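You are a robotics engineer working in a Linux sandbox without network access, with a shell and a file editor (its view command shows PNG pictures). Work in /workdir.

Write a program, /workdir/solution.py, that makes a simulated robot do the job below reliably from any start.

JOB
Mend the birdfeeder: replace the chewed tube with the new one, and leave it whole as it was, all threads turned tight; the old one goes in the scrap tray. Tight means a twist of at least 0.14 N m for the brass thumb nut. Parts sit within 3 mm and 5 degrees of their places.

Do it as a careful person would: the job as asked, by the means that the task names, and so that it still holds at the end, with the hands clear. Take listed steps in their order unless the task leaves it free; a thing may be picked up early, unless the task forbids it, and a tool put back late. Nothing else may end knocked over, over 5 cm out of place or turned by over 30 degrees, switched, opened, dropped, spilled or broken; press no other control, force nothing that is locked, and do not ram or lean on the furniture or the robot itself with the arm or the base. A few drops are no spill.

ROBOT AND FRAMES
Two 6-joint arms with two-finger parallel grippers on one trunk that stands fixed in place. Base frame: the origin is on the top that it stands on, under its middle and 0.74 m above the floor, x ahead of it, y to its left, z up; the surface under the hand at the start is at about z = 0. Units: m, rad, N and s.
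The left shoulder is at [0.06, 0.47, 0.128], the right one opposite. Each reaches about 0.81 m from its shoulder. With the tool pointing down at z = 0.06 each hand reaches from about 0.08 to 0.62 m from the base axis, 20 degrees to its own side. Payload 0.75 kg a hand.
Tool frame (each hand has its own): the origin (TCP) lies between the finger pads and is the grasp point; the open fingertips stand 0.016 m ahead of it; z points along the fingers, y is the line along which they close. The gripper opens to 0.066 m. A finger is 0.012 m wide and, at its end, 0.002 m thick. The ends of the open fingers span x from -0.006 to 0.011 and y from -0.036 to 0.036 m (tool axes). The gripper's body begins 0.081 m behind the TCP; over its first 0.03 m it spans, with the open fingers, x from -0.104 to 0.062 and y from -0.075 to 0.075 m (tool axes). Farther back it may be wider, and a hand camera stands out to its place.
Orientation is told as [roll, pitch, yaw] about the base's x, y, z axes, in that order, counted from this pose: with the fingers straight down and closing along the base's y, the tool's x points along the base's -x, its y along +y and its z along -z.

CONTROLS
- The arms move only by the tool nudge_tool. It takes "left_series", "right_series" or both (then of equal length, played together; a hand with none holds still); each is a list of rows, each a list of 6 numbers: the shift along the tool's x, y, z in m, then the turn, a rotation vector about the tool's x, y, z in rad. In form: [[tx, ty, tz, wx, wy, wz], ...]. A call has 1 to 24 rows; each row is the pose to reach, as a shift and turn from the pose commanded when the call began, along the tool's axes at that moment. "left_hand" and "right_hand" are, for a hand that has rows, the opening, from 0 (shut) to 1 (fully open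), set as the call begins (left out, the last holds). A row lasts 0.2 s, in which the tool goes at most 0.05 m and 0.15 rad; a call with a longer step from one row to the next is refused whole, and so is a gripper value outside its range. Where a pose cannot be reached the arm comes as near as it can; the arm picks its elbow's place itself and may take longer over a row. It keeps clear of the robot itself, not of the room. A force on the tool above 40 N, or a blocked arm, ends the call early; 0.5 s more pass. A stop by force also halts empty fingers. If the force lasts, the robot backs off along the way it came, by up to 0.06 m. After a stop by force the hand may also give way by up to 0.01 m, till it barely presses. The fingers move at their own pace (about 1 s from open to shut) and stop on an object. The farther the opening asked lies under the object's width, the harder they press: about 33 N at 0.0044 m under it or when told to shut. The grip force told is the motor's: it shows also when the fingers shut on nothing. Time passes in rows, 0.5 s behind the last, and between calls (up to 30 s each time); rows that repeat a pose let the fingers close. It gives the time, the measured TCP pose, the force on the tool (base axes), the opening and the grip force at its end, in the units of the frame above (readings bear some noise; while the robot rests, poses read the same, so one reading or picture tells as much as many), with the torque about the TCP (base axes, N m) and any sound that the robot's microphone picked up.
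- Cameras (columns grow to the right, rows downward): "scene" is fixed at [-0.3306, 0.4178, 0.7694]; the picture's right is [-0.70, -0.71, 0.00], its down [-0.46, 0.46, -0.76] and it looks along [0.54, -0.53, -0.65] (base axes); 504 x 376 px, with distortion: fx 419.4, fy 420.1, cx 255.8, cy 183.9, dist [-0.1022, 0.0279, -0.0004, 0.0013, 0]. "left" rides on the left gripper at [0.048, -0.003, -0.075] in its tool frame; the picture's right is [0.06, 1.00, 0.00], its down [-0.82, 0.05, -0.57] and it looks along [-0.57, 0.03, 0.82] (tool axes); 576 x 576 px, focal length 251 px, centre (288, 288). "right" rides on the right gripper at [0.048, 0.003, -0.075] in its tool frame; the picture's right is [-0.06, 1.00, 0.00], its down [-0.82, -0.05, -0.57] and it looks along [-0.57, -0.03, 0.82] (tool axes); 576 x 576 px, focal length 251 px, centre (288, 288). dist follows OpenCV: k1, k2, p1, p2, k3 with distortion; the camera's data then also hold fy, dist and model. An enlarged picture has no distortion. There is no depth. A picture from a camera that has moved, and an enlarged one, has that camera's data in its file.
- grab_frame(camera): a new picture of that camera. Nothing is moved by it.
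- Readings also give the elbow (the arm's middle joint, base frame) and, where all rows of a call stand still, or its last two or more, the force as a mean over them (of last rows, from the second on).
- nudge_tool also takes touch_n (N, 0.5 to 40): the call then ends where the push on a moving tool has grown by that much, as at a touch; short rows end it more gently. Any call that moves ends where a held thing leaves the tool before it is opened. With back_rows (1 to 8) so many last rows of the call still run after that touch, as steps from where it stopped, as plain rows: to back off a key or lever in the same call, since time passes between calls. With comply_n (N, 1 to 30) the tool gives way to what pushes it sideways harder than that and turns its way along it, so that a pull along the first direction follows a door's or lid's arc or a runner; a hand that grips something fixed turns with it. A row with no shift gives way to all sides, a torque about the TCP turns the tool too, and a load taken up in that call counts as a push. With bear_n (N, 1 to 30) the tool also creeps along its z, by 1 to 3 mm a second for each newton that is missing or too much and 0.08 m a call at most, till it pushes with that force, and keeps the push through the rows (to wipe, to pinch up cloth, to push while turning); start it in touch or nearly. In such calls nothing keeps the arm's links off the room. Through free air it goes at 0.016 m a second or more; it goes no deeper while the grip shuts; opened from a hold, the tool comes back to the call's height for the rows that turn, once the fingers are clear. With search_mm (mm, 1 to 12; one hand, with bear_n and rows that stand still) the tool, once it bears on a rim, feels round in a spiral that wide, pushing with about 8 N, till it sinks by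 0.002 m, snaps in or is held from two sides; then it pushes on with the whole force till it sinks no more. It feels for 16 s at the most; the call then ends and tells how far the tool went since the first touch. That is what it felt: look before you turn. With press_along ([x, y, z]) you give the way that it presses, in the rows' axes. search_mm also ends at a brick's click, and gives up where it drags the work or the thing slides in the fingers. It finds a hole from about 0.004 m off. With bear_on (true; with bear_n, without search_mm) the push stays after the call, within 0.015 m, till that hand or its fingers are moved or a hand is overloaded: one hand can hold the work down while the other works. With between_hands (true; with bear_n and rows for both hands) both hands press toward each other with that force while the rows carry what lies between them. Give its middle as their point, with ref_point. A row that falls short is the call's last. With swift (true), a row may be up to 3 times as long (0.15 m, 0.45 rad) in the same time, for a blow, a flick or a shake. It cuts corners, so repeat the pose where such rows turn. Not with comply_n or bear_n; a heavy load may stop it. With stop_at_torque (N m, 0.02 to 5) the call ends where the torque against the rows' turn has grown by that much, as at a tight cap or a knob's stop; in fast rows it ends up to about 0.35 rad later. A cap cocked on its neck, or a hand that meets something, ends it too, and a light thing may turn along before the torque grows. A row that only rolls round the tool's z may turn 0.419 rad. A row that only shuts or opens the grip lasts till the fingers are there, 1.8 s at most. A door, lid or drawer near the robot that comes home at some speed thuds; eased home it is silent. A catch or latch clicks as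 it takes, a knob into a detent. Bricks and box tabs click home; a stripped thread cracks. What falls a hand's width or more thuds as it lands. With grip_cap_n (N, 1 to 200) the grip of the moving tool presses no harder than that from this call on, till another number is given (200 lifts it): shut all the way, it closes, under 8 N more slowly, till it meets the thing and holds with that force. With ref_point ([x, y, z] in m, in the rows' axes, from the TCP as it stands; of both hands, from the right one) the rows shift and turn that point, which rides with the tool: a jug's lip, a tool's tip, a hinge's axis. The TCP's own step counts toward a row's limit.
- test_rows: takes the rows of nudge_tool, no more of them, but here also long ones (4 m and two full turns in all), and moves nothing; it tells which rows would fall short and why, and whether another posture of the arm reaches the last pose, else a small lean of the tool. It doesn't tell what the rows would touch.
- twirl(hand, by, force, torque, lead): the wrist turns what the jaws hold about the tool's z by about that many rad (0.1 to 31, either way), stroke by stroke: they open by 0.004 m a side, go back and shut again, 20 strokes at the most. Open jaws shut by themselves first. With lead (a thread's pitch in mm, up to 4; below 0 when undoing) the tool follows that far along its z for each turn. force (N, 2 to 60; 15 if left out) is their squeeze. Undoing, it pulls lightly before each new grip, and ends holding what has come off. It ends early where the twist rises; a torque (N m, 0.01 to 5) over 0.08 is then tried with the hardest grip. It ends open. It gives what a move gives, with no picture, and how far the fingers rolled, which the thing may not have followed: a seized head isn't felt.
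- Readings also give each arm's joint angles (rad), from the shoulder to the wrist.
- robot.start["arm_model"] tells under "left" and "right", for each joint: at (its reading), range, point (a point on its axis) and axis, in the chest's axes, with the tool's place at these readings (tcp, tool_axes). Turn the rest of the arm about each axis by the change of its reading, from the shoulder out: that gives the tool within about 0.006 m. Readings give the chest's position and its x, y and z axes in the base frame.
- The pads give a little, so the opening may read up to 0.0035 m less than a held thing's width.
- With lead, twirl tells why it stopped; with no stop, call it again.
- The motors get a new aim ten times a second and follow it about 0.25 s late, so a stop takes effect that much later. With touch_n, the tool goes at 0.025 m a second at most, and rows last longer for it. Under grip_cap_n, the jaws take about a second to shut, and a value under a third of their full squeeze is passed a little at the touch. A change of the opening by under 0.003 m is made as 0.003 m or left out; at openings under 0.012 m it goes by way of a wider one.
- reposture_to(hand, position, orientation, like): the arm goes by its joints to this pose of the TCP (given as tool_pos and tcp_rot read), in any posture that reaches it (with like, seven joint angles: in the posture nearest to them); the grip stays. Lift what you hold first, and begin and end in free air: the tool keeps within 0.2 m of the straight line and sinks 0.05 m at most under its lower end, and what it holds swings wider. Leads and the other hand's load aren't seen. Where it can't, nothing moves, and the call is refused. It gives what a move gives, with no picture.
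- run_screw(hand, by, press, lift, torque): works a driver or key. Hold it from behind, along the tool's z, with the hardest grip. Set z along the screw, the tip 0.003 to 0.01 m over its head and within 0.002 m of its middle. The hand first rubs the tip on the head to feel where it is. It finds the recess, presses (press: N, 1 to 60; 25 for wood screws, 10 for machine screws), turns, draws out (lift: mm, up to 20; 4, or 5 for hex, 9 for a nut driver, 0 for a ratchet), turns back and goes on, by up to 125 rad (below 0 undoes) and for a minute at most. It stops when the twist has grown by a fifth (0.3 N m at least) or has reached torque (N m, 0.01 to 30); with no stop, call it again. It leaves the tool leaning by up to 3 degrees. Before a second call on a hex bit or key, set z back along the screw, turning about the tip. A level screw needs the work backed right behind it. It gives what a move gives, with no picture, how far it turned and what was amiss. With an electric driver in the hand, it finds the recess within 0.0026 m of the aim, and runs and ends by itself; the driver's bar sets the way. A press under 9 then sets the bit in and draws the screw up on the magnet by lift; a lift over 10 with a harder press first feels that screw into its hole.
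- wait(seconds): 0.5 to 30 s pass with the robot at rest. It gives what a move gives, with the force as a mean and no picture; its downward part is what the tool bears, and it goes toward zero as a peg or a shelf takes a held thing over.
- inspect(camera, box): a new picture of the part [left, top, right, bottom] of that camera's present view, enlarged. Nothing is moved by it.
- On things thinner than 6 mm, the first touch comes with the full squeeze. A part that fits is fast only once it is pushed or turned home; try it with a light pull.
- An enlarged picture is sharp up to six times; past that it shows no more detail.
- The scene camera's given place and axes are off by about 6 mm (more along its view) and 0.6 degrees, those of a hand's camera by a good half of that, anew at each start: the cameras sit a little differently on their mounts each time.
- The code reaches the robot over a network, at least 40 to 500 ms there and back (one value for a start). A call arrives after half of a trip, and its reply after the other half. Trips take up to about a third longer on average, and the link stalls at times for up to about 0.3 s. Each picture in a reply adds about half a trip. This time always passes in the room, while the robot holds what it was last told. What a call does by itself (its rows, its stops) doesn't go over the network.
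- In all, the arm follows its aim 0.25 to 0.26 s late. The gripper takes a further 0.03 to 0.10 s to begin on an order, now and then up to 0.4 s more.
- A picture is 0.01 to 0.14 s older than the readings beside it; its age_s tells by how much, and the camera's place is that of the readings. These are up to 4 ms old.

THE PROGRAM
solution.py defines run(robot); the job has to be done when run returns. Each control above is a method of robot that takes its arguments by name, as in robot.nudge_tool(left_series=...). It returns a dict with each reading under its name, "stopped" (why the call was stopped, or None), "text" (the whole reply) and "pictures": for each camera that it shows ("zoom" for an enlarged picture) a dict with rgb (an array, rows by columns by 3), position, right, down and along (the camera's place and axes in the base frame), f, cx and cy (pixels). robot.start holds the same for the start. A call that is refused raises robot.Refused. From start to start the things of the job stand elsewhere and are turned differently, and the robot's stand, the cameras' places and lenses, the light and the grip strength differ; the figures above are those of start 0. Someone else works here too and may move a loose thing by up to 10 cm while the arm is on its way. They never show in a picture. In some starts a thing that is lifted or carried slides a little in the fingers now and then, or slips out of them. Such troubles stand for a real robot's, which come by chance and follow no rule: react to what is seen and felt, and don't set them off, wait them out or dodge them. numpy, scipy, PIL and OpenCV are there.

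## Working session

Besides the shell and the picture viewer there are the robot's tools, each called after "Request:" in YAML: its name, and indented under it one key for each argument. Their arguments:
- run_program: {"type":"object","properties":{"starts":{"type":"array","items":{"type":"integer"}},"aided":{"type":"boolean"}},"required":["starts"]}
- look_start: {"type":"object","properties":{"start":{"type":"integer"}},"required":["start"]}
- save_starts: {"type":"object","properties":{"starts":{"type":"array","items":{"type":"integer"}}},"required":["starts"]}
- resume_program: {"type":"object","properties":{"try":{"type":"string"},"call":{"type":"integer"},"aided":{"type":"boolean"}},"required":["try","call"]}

Start 0 reads:
time_s: 0.0
left_tool_pos: [0.2866, 0.2089, 0.3125]
left_tcp_rot: [0.007, 0.005, -0.002]
left_force: [0.5, 0.4, 0.2]
left_ft_torque: [-0.01, 0.03, 0.01]
left_finger_gap: 0.0659
left_gripper_force: 0.0
left_joint angles: [0.857, 0.002, 0.0, 1.285, 0.0, 1.866, 0.853]
left_elbow: [0.099, 0.4249, 0.428]
right_tool_pos: [0.3006, -0.4698, 0.3261]
right_tcp_rot: [0.0, 0.007, 0.005]
right_force: [0.5, -0.5, -0.1]
right_ft_torque: [0.01, -0.04, 0.01]
right_finger_gap: 0.0659
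right_gripper_force: 0.1
right_joint angles: [0.002, -0.335, 0.0, 1.585, 0.0, 1.901, -0.003]
right_elbow: [0.017, -0.4701, 0.431]
chest position: [-0.0, -0.0, 0.128]
chest axes: [[1.0, 0.0, 0.0], [0.0, 1.0, 0.0], [0.0, 0.0, 1.0]]
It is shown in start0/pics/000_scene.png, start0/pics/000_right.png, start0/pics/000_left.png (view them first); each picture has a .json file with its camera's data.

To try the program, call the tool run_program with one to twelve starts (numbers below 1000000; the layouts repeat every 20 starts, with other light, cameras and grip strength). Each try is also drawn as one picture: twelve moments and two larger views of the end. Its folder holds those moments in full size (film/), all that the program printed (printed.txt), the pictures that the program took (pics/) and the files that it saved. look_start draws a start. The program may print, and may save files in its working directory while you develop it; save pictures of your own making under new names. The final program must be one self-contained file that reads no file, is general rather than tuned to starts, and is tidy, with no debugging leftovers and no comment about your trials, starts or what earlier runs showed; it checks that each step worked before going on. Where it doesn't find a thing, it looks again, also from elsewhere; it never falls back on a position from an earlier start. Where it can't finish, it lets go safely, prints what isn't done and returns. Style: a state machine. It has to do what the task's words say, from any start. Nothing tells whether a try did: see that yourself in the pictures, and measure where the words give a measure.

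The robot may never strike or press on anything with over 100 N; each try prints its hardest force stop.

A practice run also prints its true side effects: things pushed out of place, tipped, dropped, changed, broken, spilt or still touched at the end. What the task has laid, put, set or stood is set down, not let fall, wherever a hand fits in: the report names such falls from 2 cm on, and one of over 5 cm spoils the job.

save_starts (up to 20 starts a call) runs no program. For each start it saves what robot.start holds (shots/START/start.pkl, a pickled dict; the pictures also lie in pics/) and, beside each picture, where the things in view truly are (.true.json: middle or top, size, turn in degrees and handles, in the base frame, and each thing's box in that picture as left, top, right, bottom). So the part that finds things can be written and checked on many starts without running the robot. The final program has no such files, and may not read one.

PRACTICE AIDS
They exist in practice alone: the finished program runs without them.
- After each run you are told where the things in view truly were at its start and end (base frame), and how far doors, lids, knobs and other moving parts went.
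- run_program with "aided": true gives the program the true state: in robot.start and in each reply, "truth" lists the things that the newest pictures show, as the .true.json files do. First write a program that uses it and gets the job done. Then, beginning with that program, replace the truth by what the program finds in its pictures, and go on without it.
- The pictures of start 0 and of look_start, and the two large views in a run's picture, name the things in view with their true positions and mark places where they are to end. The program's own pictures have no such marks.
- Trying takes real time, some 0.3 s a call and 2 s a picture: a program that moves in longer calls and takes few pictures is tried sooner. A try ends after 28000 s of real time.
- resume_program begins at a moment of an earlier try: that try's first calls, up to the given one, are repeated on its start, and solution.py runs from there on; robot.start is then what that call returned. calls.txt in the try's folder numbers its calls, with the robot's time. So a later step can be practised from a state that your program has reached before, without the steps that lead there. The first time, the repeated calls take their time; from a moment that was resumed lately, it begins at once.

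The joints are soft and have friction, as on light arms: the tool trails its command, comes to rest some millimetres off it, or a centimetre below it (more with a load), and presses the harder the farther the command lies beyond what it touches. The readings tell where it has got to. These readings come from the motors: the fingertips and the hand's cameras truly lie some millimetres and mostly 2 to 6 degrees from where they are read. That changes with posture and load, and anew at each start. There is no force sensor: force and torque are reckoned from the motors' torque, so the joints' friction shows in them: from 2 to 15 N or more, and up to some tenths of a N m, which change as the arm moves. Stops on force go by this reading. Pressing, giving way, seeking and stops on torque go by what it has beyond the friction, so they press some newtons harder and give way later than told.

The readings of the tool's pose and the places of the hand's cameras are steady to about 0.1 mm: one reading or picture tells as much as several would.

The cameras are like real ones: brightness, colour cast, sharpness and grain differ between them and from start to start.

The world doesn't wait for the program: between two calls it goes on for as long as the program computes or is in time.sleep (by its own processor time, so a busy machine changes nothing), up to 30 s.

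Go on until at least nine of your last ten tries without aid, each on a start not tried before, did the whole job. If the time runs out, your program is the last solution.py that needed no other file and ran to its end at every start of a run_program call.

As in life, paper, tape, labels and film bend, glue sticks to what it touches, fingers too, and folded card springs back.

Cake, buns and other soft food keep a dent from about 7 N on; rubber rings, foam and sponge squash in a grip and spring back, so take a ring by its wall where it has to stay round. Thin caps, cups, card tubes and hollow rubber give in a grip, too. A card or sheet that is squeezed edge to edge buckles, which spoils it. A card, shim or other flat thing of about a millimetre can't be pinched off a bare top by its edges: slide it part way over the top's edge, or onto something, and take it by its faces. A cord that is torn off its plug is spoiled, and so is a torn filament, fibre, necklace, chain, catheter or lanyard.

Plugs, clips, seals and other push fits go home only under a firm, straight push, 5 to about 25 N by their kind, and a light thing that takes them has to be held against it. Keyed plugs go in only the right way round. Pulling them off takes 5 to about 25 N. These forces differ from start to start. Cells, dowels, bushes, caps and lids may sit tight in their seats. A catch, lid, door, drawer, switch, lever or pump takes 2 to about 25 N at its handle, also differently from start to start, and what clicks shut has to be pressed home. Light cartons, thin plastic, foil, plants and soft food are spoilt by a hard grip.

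```bash
cd /workdir; ls -laR . | head -50; cat start0/pics/*.json; nproc; free -g; python3 -V
```

```text
.:
total 16
drwxr-xr-x  4 agent agent 4096 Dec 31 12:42 .
drwxr-xr-x 22 root  root  4096 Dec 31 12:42 ..
drwxr-xr-x  2 agent agent 4096 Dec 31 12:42 pics
drwxr-xr-x  3 agent agent 4096 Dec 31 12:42 start0

./pics:
total 8
drwxr-xr-x 2 agent agent 4096 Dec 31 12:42 .
drwxr-xr-x 4 agent agent 4096 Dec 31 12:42 ..

./start0:
total 12
drwxr-xr-x 3 agent agent 4096 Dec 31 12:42 .
drwxr-xr-x 4 agent agent 4096 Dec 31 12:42 ..
drwxr-xr-x 2 agent agent 4096 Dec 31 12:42 pics

./start0/pics:
total 1184
drwxr-xr-x 2 agent agent   4096 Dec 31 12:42 .
drwxr-xr-x 3 agent agent   4096 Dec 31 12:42 ..
-rw-r--r-- 1 agent agent    198 Jan  1  1970 000_left.json
-rw-r--r-- 1 agent agent 475666 Jan  1  1970 000_left.png
-rw-r--r-- 1 agent agent    201 Jan  1  1970 000_right.json
-rw-r--r-- 1 agent agent 391629 Jan  1  1970 000_right.png
-rw-r--r-- 1 agent agent    278 Jan  1  1970 000_scene.json
-rw-r--r-- 1 agent agent 316946 Jan  1  1970 000_scene.png
{"position": [0.2389, 0.2053, 0.3871], "right": [-0.0566, 0.9984, 0.0061], "down": [0.8207, 0.0431, 0.5697], "along": [0.5686, 0.0372, -0.8218], "f": 250.9, "cx": 288.0, "cy": 288.0, "age_s": 0.015}{"position": [0.2543, -0.4671, 0.4014], "right": [0.0568, 0.9984, -0.0017], "down": [0.8215, -0.0458, 0.5684], "along": [0.5674, -0.0337, -0.8227], "f": 250.9, "cx": 288.0, "cy": 288.0, "age_s": 0.017}{"position": [-0.3306, 0.4178, 0.7694], "right": [-0.7022, -0.712, 0.0], "down": [-0.4622, 0.4559, -0.7606], "along": [0.5415, -0.5341, -0.6492], "f": 419.4, "cx": 255.8, "cy": 183.9, "fy": 420.1, "dist": [-0.1022, 0.0279, -0.0004, 0.0013, 0], "model": "radial", "age_s": 0.042}2
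               total        used        free      shared  buff/cache   available
Mem:               3           0           3           0           0           3
Swap:              0           0           0
Python 3.13.15
```

View /workdir/start0/pics/000_scene.png

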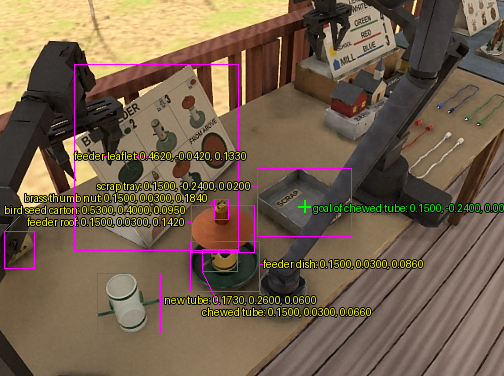

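View /workdir/start0/pics/000_right.png

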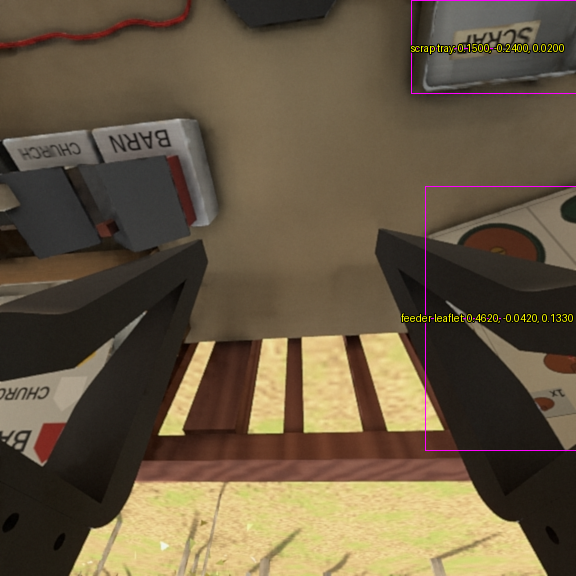

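View /workdir/start0/pics/000_left.png

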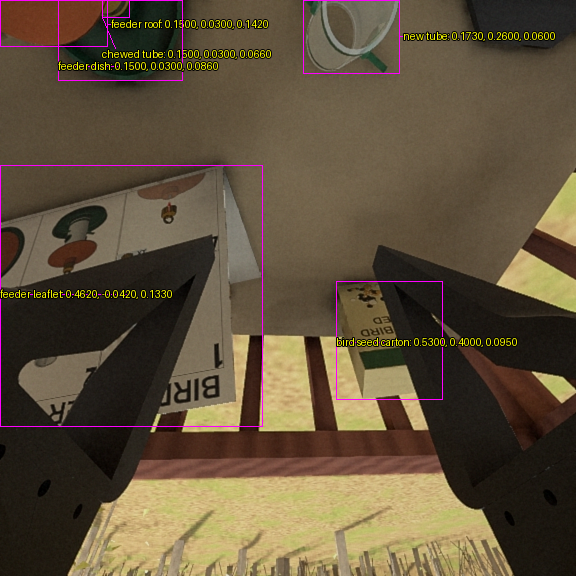

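Request:
save_starts:
  starts: [0,1,2,3,4,5,6,7,8,9,10,11,12,13,14,15,16,17,18,19]

```text
shots/0: start.pkl, pics/000_scene.true.json, pics/000_right.true.json, pics/000_left.true.json
shots/1: start.pkl, pics/000_scene.true.json, pics/000_right.true.json, pics/000_left.true.json
shots/2: start.pkl, pics/000_scene.true.json, pics/000_right.true.json, pics/000_left.true.json
shots/3: start.pkl, pics/000_scene.true.json, pics/000_right.true.json, pics/000_left.true.json
shots/4: start.pkl, pics/000_scene.true.json, pics/000_right.true.json, pics/000_left.true.json
shots/5: start.pkl, pics/000_scene.true.json, pics/000_right.true.json, pics/000_left.true.json
shots/6: start.pkl, pics/000_scene.true.json, pics/000_right.true.json, pics/000_left.true.json
shots/7: start.pkl, pics/000_scene.true.json, pics/000_right.true.json, pics/000_left.true.json
shots/8: start.pkl, pics/000_scene.true.json, pics/000_right.true.json, pics/000_left.true.json
shots/9: start.pkl, pics/000_scene.true.json, pics/000_right.true.json, pics/000_left.true.json
shots/10: start.pkl, pics/000_scene.true.json, pics/000_right.true.json, pics/000_left.true.json
shots/11: start.pkl, pics/000_scene.true.json, pics/000_right.true.json, pics/000_left.true.json
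shots/12: start.pkl, pics/000_scene.true.json, pics/000_right.true.json, pics/000_left.true.json
shots/13: start.pkl, pics/000_scene.true.json, pics/000_right.true.json, pics/000_left.true.json
shots/14: start.pkl, pics/000_scene.true.json, pics/000_right.true.json, pics/000_left.true.json
shots/15: start.pkl, pics/000_scene.true.json, pics/000_right.true.json, pics/000_left.true.json
shots/16: start.pkl, pics/000_scene.true.json, pics/000_right.true.json, pics/000_left.true.json
shots/17: start.pkl, pics/000_scene.true.json, pics/000_right.true.json, pics/000_left.true.json
shots/18: start.pkl, pics/000_scene.true.json, pics/000_right.true.json, pics/000_left.true.json
shots/19: start.pkl, pics/000_scene.true.json, pics/000_right.true.json, pics/000_left.true.json
```

Request:
look_start:
  start: 1

```text
time_s: 0.0
left_tool_pos: [0.3145, 0.2765, 0.3124]
left_tcp_rot: [0.007, 0.007, 0.0]
left_force: [-0.3, 0.4, 0.4]
left_ft_torque: [-0.02, -0.04, 0.02]
left_finger_gap: 0.0659
left_gripper_force: 0.0
left_joint angles: [0.651, -0.089, 0.0, 1.391, 0.0, 1.85, 0.649]
left_elbow: [0.0859, 0.45, 0.4319]
right_tool_pos: [0.3002, -0.4701, 0.3265]
right_tcp_rot: [-0.002, 0.007, -0.002]
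right_force: [1.2, -0.3, 0.1]
right_ft_torque: [0.02, -0.02, -0.01]
right_finger_gap: 0.0659
right_gripper_force: 0.0
right_joint angles: [0.002, -0.337, 0.0, 1.585, -0.002, 1.901, 0.002]
right_elbow: [0.0171, -0.4701, 0.4309]
chest position: [-0.0001, 0.0, 0.128]
chest axes: [[1.0, 0.0, 0.0], [0.0, 1.0, 0.0], [0.0, 0.0, 1.0]]
pictures: runs/002_start1/pics/000_scene.png, runs/002_start1/pics/000_right.png, runs/002_start1/pics/000_left.png
```

```bash
cd /workdir; cat shots/0/pics/000_scene.true.json; echo; ls shots/0/pics; python3 -c "
import pickle
d=pickle.load(open('shots/0/start.pkl','rb'))
for k,v in d.items():
    if k=='pictures':
        for c,p in v.items(): print(c,{a:(b if a!='rgb' else b.shape) for a,b in p.items()})
    else: print(k,repr(v))
"; pip list 2>/dev/null
```

```text
{"time_s": 0.0, "things": [{"name": "new tube", "centre": [0.173, 0.26, 0.06], "size": [0.122, 0.056, 0.12], "yaw": -116.0, "tilt": 0, "foot_top_z": [0.0, 0.12], "box": [97, 273, 160, 333]}, {"name": "feeder roof", "centre": [0.15, 0.03, 0.142], "size": [0.13, 0.13, 0.046], "yaw": -90.0, "tilt": 0, "foot_top_z": [0.119, 0.165], "box": [191, 205, 254, 252]}, {"name": "brass thumb nut", "centre": [0.15, 0.03, 0.184], "size": [0.026, 0.026, 0.038], "yaw": -90.0, "tilt": 0, "foot_top_z": [0.165, 0.203], "box": [214, 199, 228, 219]}, {"name": "chewed tube", "centre": [0.15, 0.03, 0.066], "size": [0.122, 0.056, 0.12], "yaw": -90.0, "tilt": 0, "foot_top_z": [0.006, 0.126], "box": [202, 249, 237, 271]}, {"name": "scrap", "top": [0.15, -0.24, 0.004], "size": [0.164, 0.174], "yaw": -90.0}, {"name": "bird seed carton", "centre": [0.53, 0.4, 0.095], "size": [0.13, 0.07, 0.19], "yaw": -78.0, "tilt": 0, "foot_top_z": [0.0, 0.19], "box": [4, 231, 34, 268]}, {"name": "feeder dish", "centre": [0.15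, 0.03, 0.086], "size": [0.156, 0.156, 0.171], "yaw": -90.0, "tilt": 0, "foot_top_z": [0.0, 0.171], "box": [190, 241, 259, 291]}, {"name": "feeder leaflet", "centre": [0.462, -0.042, 0.133], "size": [0.42, 0.193, 0.265], "yaw": -73.0, "tilt": 0, "foot_top_z": [0.0, 0.265], "box": [74, 64, 238, 250]}, {"name": "scrap tray", "centre": [0.15, -0.24, 0.02], "size": [0.17, 0.18, 0.04], "yaw": -90.0, "tilt": 0, "foot_top_z": [0.0, 0.04], "box": [257, 168, 351, 236]}]}
000_left.json
000_left.png
000_left.true.json
000_right.json
000_right.png
000_right.true.json
000_scene.json
000_scene.png
000_scene.true.json
stopped None
text 'time_s: 0.0\nleft_tool_pos: [0.2866, 0.2089, 0.3125]\nleft_tcp_rot: [0.007, 0.005, -0.002]\nleft_force: [0.5, 0.4, 0.2]\nleft_ft_torque: [-0.01, 0.03, 0.01]\nleft_finger_gap: 0.0659\nleft_gripper_force: 0.0\nleft_joint angles: [0.857, 0.002, 0.0, 1.285, 0.0, 1.866, 0.853]\nleft_elbow: [0.099, 0.4249, 0.428]\nright_tool_pos: [0.3006, -0.4698, 0.3261]\nright_tcp_rot: [0.0, 0.007, 0.005]\nright_force: [0.5, -0.5, -0.1]\nright_ft_torque: [0.01, -0.04, 0.01]\nright_finger_gap: 0.0659\nright_gripper_force: 0.1\nright_joint angles: [0.002, -0.335, 0.0, 1.585, 0.0, 1.901, -0.003]\nright_elbow: [0.017, -0.4701, 0.431]\nchest position: [-0.0, -0.0, 0.128]\nchest axes: [[1.0, 0.0, 0.0], [0.0, 1.0, 0.0], [0.0, 0.0, 1.0]]'
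time_s 0.0
left_tool_pos [0.2866, 0.2089, 0.3125]
left_tcp_rot [0.007, 0.005, -0.002]
left_force [0.5, 0.4, 0.2]
left_ft_torque [-0.01, 0.03, 0.01]
left_finger_gap 0.0659
left_gripper_force 0.0
left_joint angles [0.857, 0.002, 0.0, 1.285, 0.0, 1.866, 0.853]
left_elbow [0.099, 0.4249, 0.428]
right_tool_pos [0.3006, -0.4698, 0.3261]
right_tcp_rot [0.0, 0.007, 0.005]
right_force [0.5, -0.5, -0.1]
right_ft_torque [0.01, -0.04, 0.01]
right_finger_gap 0.0659
right_gripper_force 0.1
right_joint angles [0.002, -0.335, 0.0, 1.585, 0.0, 1.901, -0.003]
right_elbow [0.017, -0.4701, 0.431]
chest position [-0.0, -0.0, 0.128]
chest axes [[1.0, 0.0, 0.0], [0.0, 1.0, 0.0], [0.0, 0.0, 1.0]]
scene {'position': array([-0.3306,  0.4178,  0.7694]), 'right': array([-0.7022, -0.712 ,  0.    ]), 'down': array([-0.4622,  0.4559, -0.7606]), 'along': array([ 0.5415, -0.5341, -0.6492]), 'f': 419.4, 'cx': 255.8, 'cy': 183.9, 'fy': 420.1, 'dist': array([-0.1022,  0.0279, -0.0004,  0.0013,  0.    ]), 'model': 'radial', 'age_s': 0.042, 'rgb': (376, 504, 3)}
right {'position': array([ 0.2543, -0.4671,  0.4014]), 'right': array([ 0.0568,  0.9984, -0.0017]), 'down': array([ 0.8215, -0.0458,  0.5684]), 'along': array([ 0.5674, -0.0337, -0.8227]), 'f': 250.9, 'cx': 288.0, 'cy': 288.0, 'age_s': 0.017, 'rgb': (576, 576, 3)}
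left {'position': array([0.2389, 0.2053, 0.3871]), 'right': array([-0.0566,  0.9984,  0.0061]), 'down': array([0.8207, 0.0431, 0.5697]), 'along': array([ 0.5686,  0.0372, -0.8218]), 'f': 250.9, 'cx': 288.0, 'cy': 288.0, 'age_s': 0.015, 'rgb': (576, 576, 3)}
arm_model {'left': {'at': [0.85608, 0.00122, 0.00017, 1.28456, 0.0007, 1.86523, 0.85399], 'range': [[-3.05433, 3.05433], [-1.81514, 1.22173], [0.0, 0.0], [0.03491, 3.10669], [-3.05433, 3.05433], [-1.8326, 2.19911], [-3.05433, 3.05433]], 'point': [[0.06, 0.47, -0.048], [0.06, 0.47, 0.0], [0.06, 0.47, 0.0], [0.0993, 0.4247, 0.3], [0.2251, 0.2798, 0.3562], [0.2879, 0.2073, 0.3843], [0.2873, 0.208, 0.2795]], 'axis': [[0.0, 0.0, -1.0], [0.7553, 0.6554, 0.0], [0.0, 0.0, 0.0], [0.7553, 0.6554, 0.0], [-0.6289, 0.7249, -0.2811], [0.7554, 0.6552, -0.0006], [0.0067, -0.0067, 1.0]], 'slides': [False, False, False, False, False, False, False], 'tcp': [0.2867, 0.2086, 0.1846], 'tool_axes': [[-1.0, 0.0015, 0.0059], [0.0016, 1.0, 0.0067], [-0.0059, 0.0067, -1.0]]}, 'right': {'at': [0.0014, -0.33598, 0.0, 1.58458, -0.00017, 1.90084, -0.00401], 'range': [[-3.05433, 3.05433], [-1.81514, 1.22173], [0.0, 0.0], [0.03491, 3.10669], [-3.05433, 3.05433], [-1.8326, 2.19911], [-3.05433, 3.05433]], 'point': [[0.06, -0.47, -0.048], [0.06, -0.47, 0.0], [0.06, -0.47, 0.0], [0.0173, -0.4701, 0.3029], [0.207, -0.4698, 0.3662], [0.3019, -0.4697, 0.3979], [0.3011, -0.4697, 0.2931]], 'axis': [[0.0, 0.0, 1.0], [-0.0013, 1.0, 0.0], [0.0, 0.0, 0.0], [-0.0013, 1.0, 0.0], [0.9486, 0.0013, 0.3166], [-0.0013, 1.0, -0.0001], [-0.008, -0.0001, -1.0]], 'slides': [False, False, False, False, False, False, False], 'tcp': [0.3004, -0.4697, 0.1981], 'tool_axes': [[-1.0, -0.0045, 0.0072], [-0.0045, 1.0, -0.0001], [-0.0072, -0.0001, -1.0]]}}
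```

```bash
cd /workdir; python3 -c "
from PIL import Image
for n in range(0,20,4):
    W=Image.new('RGB',(504*2*2,376*2*2))
    for i in range(4):
        W.paste(Image.open(f'shots/{n+i}/pics/000_scene.png').resize((1008,752),Image.BICUBIC),(1008*(i%2),752*(i//2)))
    W.save(f'pics/sheet{n//4}.png')
"
```

```text
(no output)
```

```bash
cd /workdir; ls pics; python3 -c "
import json,pickle
for s in range(20):
    t={}
    for c in ['scene','left','right']:
        for x in json.load(open(f'shots/{s}/pics/000_{c}.true.json'))['things']: t.setdefault(x['name'],x)
    d=pickle.load(open(f'shots/{s}/start.pkl','rb'))
    print(s,d['left_tool_pos'],d['right_tool_pos'],d['pictures']['scene']['position'],d['pictures']['scene']['along'],d['pictures']['scene']['f'],d['pictures']['left']['f'],d['chest position'])
    for k in sorted(t):
        x=t[k]
        if 'centre' in x: print('    ',k,x['centre'],x['size'],x['yaw'],x['foot_top_z'])
"
```

```text
sheet0.png
sheet1.png
sheet2.png
sheet3.png
sheet4.png
0 [0.2866, 0.2089, 0.3125] [0.3006, -0.4698, 0.3261] [-0.3306  0.4178  0.7694] [ 0.5415 -0.5341 -0.6492] 419.4 250.9 [-0.0, -0.0, 0.128]
     bird seed carton [0.53, 0.4, 0.095] [0.13, 0.07, 0.19] -78.0 [0.0, 0.19]
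     brass thumb nut [0.15, 0.03, 0.184] [0.026, 0.026, 0.038] -90.0 [0.165, 0.203]
     chewed tube [0.15, 0.03, 0.066] [0.122, 0.056, 0.12] -90.0 [0.006, 0.126]
     feeder dish [0.15, 0.03, 0.086] [0.156, 0.156, 0.171] -90.0 [0.0, 0.171]
     feeder leaflet [0.462, -0.042, 0.133] [0.42, 0.193, 0.265] -73.0 [0.0, 0.265]
     feeder roof [0.15, 0.03, 0.142] [0.13, 0.13, 0.046] -90.0 [0.119, 0.165]
     new tube [0.173, 0.26, 0.06] [0.122, 0.056, 0.12] -116.0 [0.0, 0.12]
     scrap tray [0.15, -0.24, 0.02] [0.17, 0.18, 0.04] -90.0 [0.0, 0.04]
1 [0.3145, 0.2765, 0.3124] [0.3002, -0.4701, 0.3265] [-0.3511  0.4819  0.7503] [ 0.5872 -0.5442 -0.5992] 462.8 250.9 [-0.0001, 0.0, 0.128]
     bird seed carton [0.53, 0.45, 0.095] [0.13, 0.07, 0.19] -78.0 [0.0, 0.19]
     brass thumb nut [0.15, 0.08, 0.184] [0.026, 0.026, 0.038] -90.0 [0.165, 0.203]
     chewed tube [0.15, 0.08, 0.066] [0.122, 0.056, 0.12] -90.0 [0.006, 0.126]
     feeder dish [0.15, 0.08, 0.086] [0.156, 0.156, 0.171] -90.0 [0.0, 0.171]
     feeder leaflet [0.441, 0.068, 0.133] [0.42, 0.193, 0.265] -94.0 [0.0, 0.265]
     feeder roof [0.15, 0.08, 0.142] [0.13, 0.13, 0.046] -90.0 [0.119, 0.165]
     new tube [0.239, 0.269, 0.06] [0.122, 0.056, 0.12] 43.0 [0.0, 0.12]
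     scrap tray [0.15, -0.19, 0.02] [0.17, 0.18, 0.04] -90.0 [0.0, 0.04]
2 [0.3048, 0.1809, 0.3118] [0.2759, -0.0908, 0.3109] [-0.1065 -0.5272  0.8481] [ 0.2499  0.5501 -0.7968] 379.1 250.9 [0.0, -0.0001, 0.1279]
     bird seed carton [0.53, 0.4, 0.095] [0.13, 0.07, 0.19] -78.0 [0.0, 0.19]
     brass thumb nut [0.15, 0.03, 0.184] [0.026, 0.026, 0.038] -90.0 [0.165, 0.203]
     chewed tube [0.15, 0.03, 0.066] [0.122, 0.056, 0.12] -90.0 [0.006, 0.126]
     feeder dish [0.15, 0.03, 0.086] [0.156, 0.156, 0.171] -90.0 [0.0, 0.171]
     feeder leaflet [0.469, 0.068, 0.133] [0.42, 0.193, 0.265] -81.0 [0.0, 0.265]
     feeder roof [0.15, 0.03, 0.142] [0.13, 0.13, 0.046] -90.0 [0.119, 0.165]
     new tube [0.132, 0.183, 0.06] [0.122, 0.056, 0.12] -172.0 [0.0, 0.12]
     scrap tray [0.15, -0.24, 0.02] [0.17, 0.18, 0.04] -90.0 [0.0, 0.04]
3 [0.3075, 0.1759, 0.3121] [0.2794, -0.0779, 0.3101] [-0.1797  0.5304  0.7634] [ 0.3835 -0.6352 -0.6704] 462.7 250.9 [-0.0, 0.0, 0.128]
     bird seed carton [0.53, 0.4, 0.095] [0.13, 0.07, 0.19] -78.0 [0.0, 0.19]
     brass thumb nut [0.15, 0.03, 0.184] [0.026, 0.026, 0.038] -90.0 [0.165, 0.203]
     chewed tube [0.15, 0.03, 0.066] [0.122, 0.056, 0.12] -90.0 [0.006, 0.126]
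     feeder dish [0.15, 0.03, 0.086] [0.156, 0.156, 0.171] -90.0 [0.0, 0.171]
     feeder leaflet [0.454, -0.069, 0.133] [0.42, 0.193, 0.265] -87.0 [0.0, 0.265]
     feeder roof [0.15, 0.03, 0.142] [0.13, 0.13, 0.046] -90.0 [0.119, 0.165]
     new tube [0.252, 0.225, 0.06] [0.122, 0.056, 0.12] 147.0 [0.0, 0.12]
     scrap tray [0.15, -0.24, 0.02] [0.17, 0.18, 0.04] -90.0 [0.0, 0.04]
4 [0.2806, 0.0746, 0.3113] [0.2917, -0.2009, 0.3123] [0.342  0.1635 1.044 ] [-0.1863 -0.1113 -0.9762] 400.0 250.9 [-0.0, 0.0001, 0.128]
     brass thumb nut [0.15, -0.03, 0.184] [0.026, 0.026, 0.038] 90.0 [0.165, 0.203]
     chewed tube [0.15, -0.03, 0.066] [0.122, 0.056, 0.12] 90.0 [0.006, 0.126]
     feeder dish [0.15, -0.03, 0.086] [0.156, 0.156, 0.171] 90.0 [0.0, 0.171]
     feeder roof [0.15, -0.03, 0.142] [0.13, 0.13, 0.046] 90.0 [0.119, 0.165]
     new tube [0.107, -0.271, 0.06] [0.122, 0.056, 0.12] 69.0 [0.0, 0.12]
     scrap tray [0.15, 0.24, 0.02] [0.17, 0.18, 0.04] 90.0 [0.0, 0.04]
5 [0.2544, 0.1389, 0.3384] [0.2819, -0.0723, 0.3109] [-0.3385  0.49    0.6759] [ 0.5552 -0.614  -0.561 ] 443.2 250.9 [0.0001, -0.0002, 0.128]
     bird seed carton [0.53, 0.4, 0.095] [0.13, 0.07, 0.19] -78.0 [0.0, 0.19]
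     brass thumb nut [0.15, 0.03, 0.184] [0.026, 0.026, 0.038] -90.0 [0.165, 0.203]
     chewed tube [0.15, 0.03, 0.066] [0.122, 0.056, 0.12] -90.0 [0.006, 0.126]
     feeder dish [0.15, 0.03, 0.086] [0.156, 0.156, 0.171] -90.0 [0.0, 0.171]
     feeder leaflet [0.464, -0.065, 0.133] [0.42, 0.193, 0.265] -78.0 [0.0, 0.265]
     feeder roof [0.15, 0.03, 0.142] [0.13, 0.13, 0.046] -90.0 [0.119, 0.165]
     new tube [0.212, 0.237, 0.06] [0.122, 0.056, 0.12] 24.0 [0.0, 0.12]
     scrap tray [0.15, -0.24, 0.02] [0.17, 0.18, 0.04] -90.0 [0.0, 0.04]
6 [0.2622, 0.1243, 0.3115] [0.2791, -0.0789, 0.3114] [-0.2445 -0.8661  1.5031] [ 0.2542  0.4934 -0.8318] 462.7 250.9 [0.0001, -0.0001, 0.128]
     bird seed carton [0.53, 0.4, 0.095] [0.13, 0.07, 0.19] -78.0 [0.0, 0.19]
     brass thumb nut [0.15, 0.03, 0.184] [0.026, 0.026, 0.038] -90.0 [0.165, 0.203]
     chewed tube [0.15, 0.03, 0.066] [0.122, 0.056, 0.12] -90.0 [0.006, 0.126]
     feeder dish [0.15, 0.03, 0.086] [0.156, 0.156, 0.171] -90.0 [0.0, 0.171]
     feeder leaflet [0.45, -0.056, 0.133] [0.42, 0.193, 0.265] -74.0 [0.0, 0.265]
     feeder roof [0.15, 0.03, 0.142] [0.13, 0.13, 0.046] -90.0 [0.119, 0.165]
     new tube [0.209, 0.198, 0.06] [0.122, 0.056, 0.12] -42.0 [0.0, 0.12]
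     scrap tray [0.15, -0.24, 0.02] [0.17, 0.18, 0.04] -90.0 [0.0, 0.04]
7 [0.2587, 0.1312, 0.3118] [0.3004, -0.4696, 0.3269] [-0.169   0.8733  0.995 ] [ 0.2799 -0.6955 -0.6617] 462.7 250.9 [0.0001, -0.0001, 0.128]
     bird seed carton [0.53, 0.4, 0.095] [0.13, 0.07, 0.19] -78.0 [0.0, 0.19]
     brass thumb nut [0.15, 0.03, 0.184] [0.026, 0.026, 0.038] -90.0 [0.165, 0.203]
     chewed tube [0.15, 0.03, 0.066] [0.122, 0.056, 0.12] -90.0 [0.006, 0.126]
     feeder dish [0.15, 0.03, 0.086] [0.156, 0.156, 0.171] -90.0 [0.0, 0.171]
     feeder leaflet [0.425, 0.033, 0.133] [0.42, 0.193, 0.265] -107.0 [0.0, 0.265]
     feeder roof [0.15, 0.03, 0.142] [0.13, 0.13, 0.046] -90.0 [0.119, 0.165]
     new tube [0.217, 0.278, 0.06] [0.122, 0.056, 0.12] 87.0 [0.0, 0.12]
     scrap tray [0.15, -0.24, 0.02] [0.17, 0.18, 0.04] -90.0 [0.0, 0.04]
8 [0.2947, 0.344, 0.3642] [0.3004, -0.4698, 0.3261] [-0.5621 -0.4754  0.7317] [ 0.606   0.5685 -0.5563] 450.2 250.9 [-0.0001, -0.0001, 0.128]
     bird seed carton [0.53, 0.45, 0.095] [0.13, 0.07, 0.19] -78.0 [0.0, 0.19]
     brass thumb nut [0.15, 0.08, 0.184] [0.026, 0.026, 0.038] -90.0 [0.165, 0.203]
     chewed tube [0.15, 0.08, 0.066] [0.122, 0.056, 0.12] -90.0 [0.006, 0.126]
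     feeder leaflet [0.461, 0.1, 0.133] [0.42, 0.193, 0.265] -104.0 [0.0, 0.265]
     feeder roof [0.15, 0.08, 0.142] [0.13, 0.13, 0.046] -90.0 [0.119, 0.165]
     new tube [0.071, 0.273, 0.06] [0.122, 0.056, 0.12] -56.0 [0.0, 0.12]
     scrap tray [0.15, -0.19, 0.02] [0.17, 0.18, 0.04] -90.0 [0.0, 0.04]
9 [0.2668, 0.1152, 0.3111] [0.2758, -0.0907, 0.3113] [-0.278  -0.559   0.7727] [ 0.3585  0.6271 -0.6916] 379.0 250.9 [0.0, -0.0001, 0.1281]
     bird seed carton [0.53, 0.4, 0.095] [0.13, 0.07, 0.19] -78.0 [0.0, 0.19]
     brass thumb nut [0.15, 0.03, 0.184] [0.026, 0.026, 0.038] -90.0 [0.165, 0.203]
     chewed tube [0.15, 0.03, 0.066] [0.122, 0.056, 0.12] -90.0 [0.006, 0.126]
     feeder dish [0.15, 0.03, 0.086] [0.156, 0.156, 0.171] -90.0 [0.0, 0.171]
     feeder leaflet [0.429, 0.028, 0.133] [0.42, 0.193, 0.265] -94.0 [0.0, 0.265]
     feeder roof [0.15, 0.03, 0.142] [0.13, 0.13, 0.046] -90.0 [0.119, 0.165]
     new tube [0.08, 0.189, 0.06] [0.122, 0.056, 0.12] 158.0 [0.0, 0.12]
     scrap tray [0.15, -0.24, 0.02] [0.17, 0.18, 0.04] -90.0 [0.0, 0.04]
10 [0.2996, 0.1901, 0.3121] [0.3008, -0.4703, 0.3262] [-0.3737  0.4662  0.7827] [ 0.5308 -0.5333 -0.6587] 393.3 250.9 [0.0001, 0.0001, 0.1281]
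     bird seed carton [0.53, 0.4, 0.095] [0.13, 0.07, 0.19] -78.0 [0.0, 0.19]
     brass thumb nut [0.15, 0.03, 0.184] [0.026, 0.026, 0.038] -90.0 [0.165, 0.203]
     chewed tube [0.15, 0.03, 0.066] [0.122, 0.056, 0.12] -90.0 [0.006, 0.126]
     feeder dish [0.15, 0.03, 0.086] [0.156, 0.156, 0.171] -90.0 [0.0, 0.171]
     feeder leaflet [0.429, 0.024, 0.133] [0.42, 0.193, 0.265] -80.0 [0.0, 0.265]
     feeder roof [0.15, 0.03, 0.142] [0.13, 0.13, 0.046] -90.0 [0.119, 0.165]
     new tube [0.109, 0.312, 0.06] [0.122, 0.056, 0.12] 175.0 [0.0, 0.12]
     scrap tray [0.15, -0.24, 0.02] [0.17, 0.18, 0.04] -90.0 [0.0, 0.04]
11 [0.2557, 0.1368, 0.3119] [0.2788, -0.0808, 0.3105] [-0.5119  0.58    1.0052] [ 0.4956 -0.5203 -0.6954] 462.7 250.9 [0.0, -0.0001, 0.128]
     bird seed carton [0.53, 0.4, 0.095] [0.13, 0.07, 0.19] -78.0 [0.0, 0.19]
     brass thumb nut [0.15, 0.03, 0.184] [0.026, 0.026, 0.038] -90.0 [0.165, 0.203]
     chewed tube [0.15, 0.03, 0.066] [0.122, 0.056, 0.12] -90.0 [0.006, 0.126]
     feeder dish [0.15, 0.03, 0.086] [0.156, 0.156, 0.171] -90.0 [0.0, 0.171]
     feeder leaflet [0.395, -0.1, 0.133] [0.42, 0.193, 0.265] -92.0 [0.0, 0.265]
     feeder roof [0.15, 0.03, 0.142] [0.13, 0.13, 0.046] -90.0 [0.119, 0.165]
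     new tube [0.072, 0.181, 0.06] [0.122, 0.056, 0.12] -18.0 [0.0, 0.12]
     scrap tray [0.15, -0.24, 0.02] [0.17, 0.18, 0.04] -90.0 [0.0, 0.04]
12 [0.3002, 0.1884, 0.3124] [0.277, -0.0876, 0.3108] [-0.3243  0.4942  0.6988] [ 0.5101 -0.6132 -0.6031] 451.1 250.9 [-0.0001, 0.0, 0.128]
     bird seed carton [0.53, 0.4, 0.095] [0.13, 0.07, 0.19] -78.0 [0.0, 0.19]
     brass thumb nut [0.15, 0.03, 0.184] [0.026, 0.026, 0.038] -90.0 [0.165, 0.203]
     chewed tube [0.15, 0.03, 0.066] [0.122, 0.056, 0.12] -90.0 [0.006, 0.126]
     feeder dish [0.15, 0.03, 0.086] [0.156, 0.156, 0.171] -90.0 [0.0, 0.171]
     feeder leaflet [0.409, -0.088, 0.133] [0.42, 0.193, 0.265] -79.0 [0.0, 0.265]
     feeder roof [0.15, 0.03, 0.142] [0.13, 0.13, 0.046] -90.0 [0.119, 0.165]
     new tube [0.153, 0.238, 0.06] [0.122, 0.056, 0.12] -163.0 [0.0, 0.12]
     scrap tray [0.15, -0.24, 0.02] [0.17, 0.18, 0.04] -90.0 [0.0, 0.04]
13 [0.2557, 0.1372, 0.332] [0.2757, -0.0906, 0.3111] [-0.5185 -0.5161  1.0843] [ 0.4765  0.4434 -0.7592] 462.7 250.9 [-0.0, -0.0, 0.1279]
     brass thumb nut [0.15, 0.03, 0.184] [0.026, 0.026, 0.038] -90.0 [0.165, 0.203]
     chewed tube [0.15, 0.03, 0.066] [0.122, 0.056, 0.12] -90.0 [0.006, 0.126]
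     feeder dish [0.15, 0.03, 0.086] [0.156, 0.156, 0.171] -90.0 [0.0, 0.171]
     feeder leaflet [0.423, -0.095, 0.133] [0.42, 0.193, 0.265] -102.0 [0.0, 0.265]
     feeder roof [0.15, 0.03, 0.142] [0.13, 0.13, 0.046] -90.0 [0.119, 0.165]
     new tube [0.16, 0.242, 0.06] [0.122, 0.056, 0.12] -53.0 [0.0, 0.12]
     scrap tray [0.15, -0.24, 0.02] [0.17, 0.18, 0.04] -90.0 [0.0, 0.04]
14 [0.303, 0.184, 0.312] [0.2741, -0.0959, 0.3109] [-0.2457  0.5876  0.6726] [ 0.4229 -0.7022 -0.5727] 440.0 250.9 [0.0001, -0.0, 0.128]
     bird seed carton [0.53, 0.4, 0.095] [0.13, 0.07, 0.19] -78.0 [0.0, 0.19]
     brass thumb nut [0.15, 0.03, 0.184] [0.026, 0.026, 0.038] -90.0 [0.165, 0.203]
     chewed tube [0.15, 0.03, 0.066] [0.122, 0.056, 0.12] -90.0 [0.006, 0.126]
     feeder dish [0.15, 0.03, 0.086] [0.156, 0.156, 0.171] -90.0 [0.0, 0.171]
     feeder leaflet [0.385, -0.09, 0.133] [0.42, 0.193, 0.265] -85.0 [0.0, 0.265]
     feeder roof [0.15, 0.03, 0.142] [0.13, 0.13, 0.046] -90.0 [0.119, 0.165]
     new tube [0.11, 0.213, 0.06] [0.122, 0.056, 0.12] 55.0 [0.0, 0.12]
     scrap tray [0.15, -0.24, 0.02] [0.17, 0.18, 0.04] -90.0 [0.0, 0.04]
15 [0.3074, 0.1778, 0.3321] [0.2834, -0.0635, 0.3108] [-0.244   0.5562  0.7398] [ 0.4061 -0.6385 -0.6538] 437.4 250.9 [-0.0001, 0.0002, 0.1278]
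     bird seed carton [0.53, 0.4, 0.095] [0.13, 0.07, 0.19] -78.0 [0.0, 0.19]
     brass thumb nut [0.15, 0.03, 0.184] [0.026, 0.026, 0.038] -90.0 [0.165, 0.203]
     chewed tube [0.15, 0.03, 0.066] [0.122, 0.056, 0.12] -90.0 [0.006, 0.126]
     feeder dish [0.15, 0.03, 0.086] [0.156, 0.156, 0.171] -90.0 [0.0, 0.171]
     feeder leaflet [0.446, 0.086, 0.133] [0.42, 0.193, 0.265] -86.0 [0.0, 0.265]
     feeder roof [0.15, 0.03, 0.142] [0.13, 0.13, 0.046] -90.0 [0.119, 0.165]
     new tube [0.073, 0.232, 0.06] [0.122, 0.056, 0.12] 100.0 [0.0, 0.12]
     scrap tray [0.15, -0.24, 0.02] [0.17, 0.18, 0.04] -90.0 [0.0, 0.04]
16 [0.2701, 0.1066, 0.311] [0.2727, -0.0991, 0.3109] [-0.5339 -0.7687  0.8432] [ 0.5321  0.6273 -0.5687] 462.7 250.9 [0.0001, 0.0, 0.128]
     brass thumb nut [0.15, 0.03, 0.184] [0.026, 0.026, 0.038] -90.0 [0.165, 0.203]
     chewed tube [0.15, 0.03, 0.066] [0.122, 0.056, 0.12] -90.0 [0.006, 0.126]
     feeder dish [0.15, 0.03, 0.086] [0.156, 0.156, 0.171] -90.0 [0.0, 0.171]
     feeder leaflet [0.445, -0.071, 0.133] [0.42, 0.193, 0.265] -95.0 [0.0, 0.265]
     feeder roof [0.15, 0.03, 0.142] [0.13, 0.13, 0.046] -90.0 [0.119, 0.165]
     new tube [0.176, 0.176, 0.06] [0.122, 0.056, 0.12] 156.0 [0.0, 0.12]
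     scrap tray [0.15, -0.24, 0.02] [0.17, 0.18, 0.04] -90.0 [0.0, 0.04]
17 [0.3001, 0.1884, 0.312] [0.2771, -0.0858, 0.3106] [-0.2424  0.5442  0.707 ] [ 0.4211 -0.6552 -0.6272] 433.0 250.9 [0.0001, 0.0001, 0.128]
     bird seed carton [0.53, 0.4, 0.095] [0.13, 0.07, 0.19] -78.0 [0.0, 0.19]
     brass thumb nut [0.15, 0.03, 0.184] [0.026, 0.026, 0.038] -90.0 [0.165, 0.203]
     chewed tube [0.15, 0.03, 0.066] [0.122, 0.056, 0.12] -90.0 [0.006, 0.126]
     feeder dish [0.15, 0.03, 0.086] [0.156, 0.156, 0.171] -90.0 [0.0, 0.171]
     feeder leaflet [0.429, 0.047, 0.133] [0.42, 0.193, 0.265] -82.0 [0.0, 0.265]
     feeder roof [0.15, 0.03, 0.142] [0.13, 0.13, 0.046] -90.0 [0.119, 0.165]
     new tube [0.087, 0.207, 0.06] [0.122, 0.056, 0.12] 41.0 [0.0, 0.12]
     scrap tray [0.15, -0.24, 0.02] [0.17, 0.18, 0.04] -90.0 [0.0, 0.04]
18 [0.2974, 0.1931, 0.3121] [0.3007, -0.4701, 0.3261] [-0.4646  0.7732  0.9714] [ 0.4677 -0.6326 -0.6173] 462.7 250.9 [0.0001, 0.0001, 0.1281]
     bird seed carton [0.53, 0.4, 0.095] [0.13, 0.07, 0.19] -78.0 [0.0, 0.19]
     brass thumb nut [0.15, 0.03, 0.184] [0.026, 0.026, 0.038] -90.0 [0.165, 0.203]
     chewed tube [0.15, 0.03, 0.066] [0.122, 0.056, 0.12] -90.0 [0.006, 0.126]
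     feeder dish [0.15, 0.03, 0.086] [0.156, 0.156, 0.171] -90.0 [0.0, 0.171]
     feeder leaflet [0.388, -0.02, 0.133] [0.42, 0.193, 0.265] -99.0 [0.0, 0.265]
     feeder roof [0.15, 0.03, 0.142] [0.13, 0.13, 0.046] -90.0 [0.119, 0.165]
     new tube [0.064, 0.228, 0.06] [0.122, 0.056, 0.12] 61.0 [0.0, 0.12]
     scrap tray [0.15, -0.24, 0.02] [0.17, 0.18, 0.04] -90.0 [0.0, 0.04]
19 [0.3002, 0.4697, 0.3267] [0.2638, -0.1211, 0.3117] [0.3731 0.5669 0.9502] [-0.1574 -0.5796 -0.7995] 462.7 250.9 [0.0001, -0.0, 0.1281]
     brass thumb nut [0.15, -0.03, 0.184] [0.026, 0.026, 0.038] 90.0 [0.165, 0.203]
     chewed tube [0.15, -0.03, 0.066] [0.122, 0.056, 0.12] 90.0 [0.006, 0.126]
     feeder dish [0.15, -0.03, 0.086] [0.156, 0.156, 0.171] 90.0 [0.0, 0.171]
     feeder roof [0.15, -0.03, 0.142] [0.13, 0.13, 0.046] 90.0 [0.119, 0.165]
     new tube [0.274, -0.235, 0.06] [0.122, 0.056, 0.12] 134.0 [0.0, 0.12]
     scrap tray [0.15, 0.24, 0.02] [0.17, 0.18, 0.04] 90.0 [0.0, 0.04]
```

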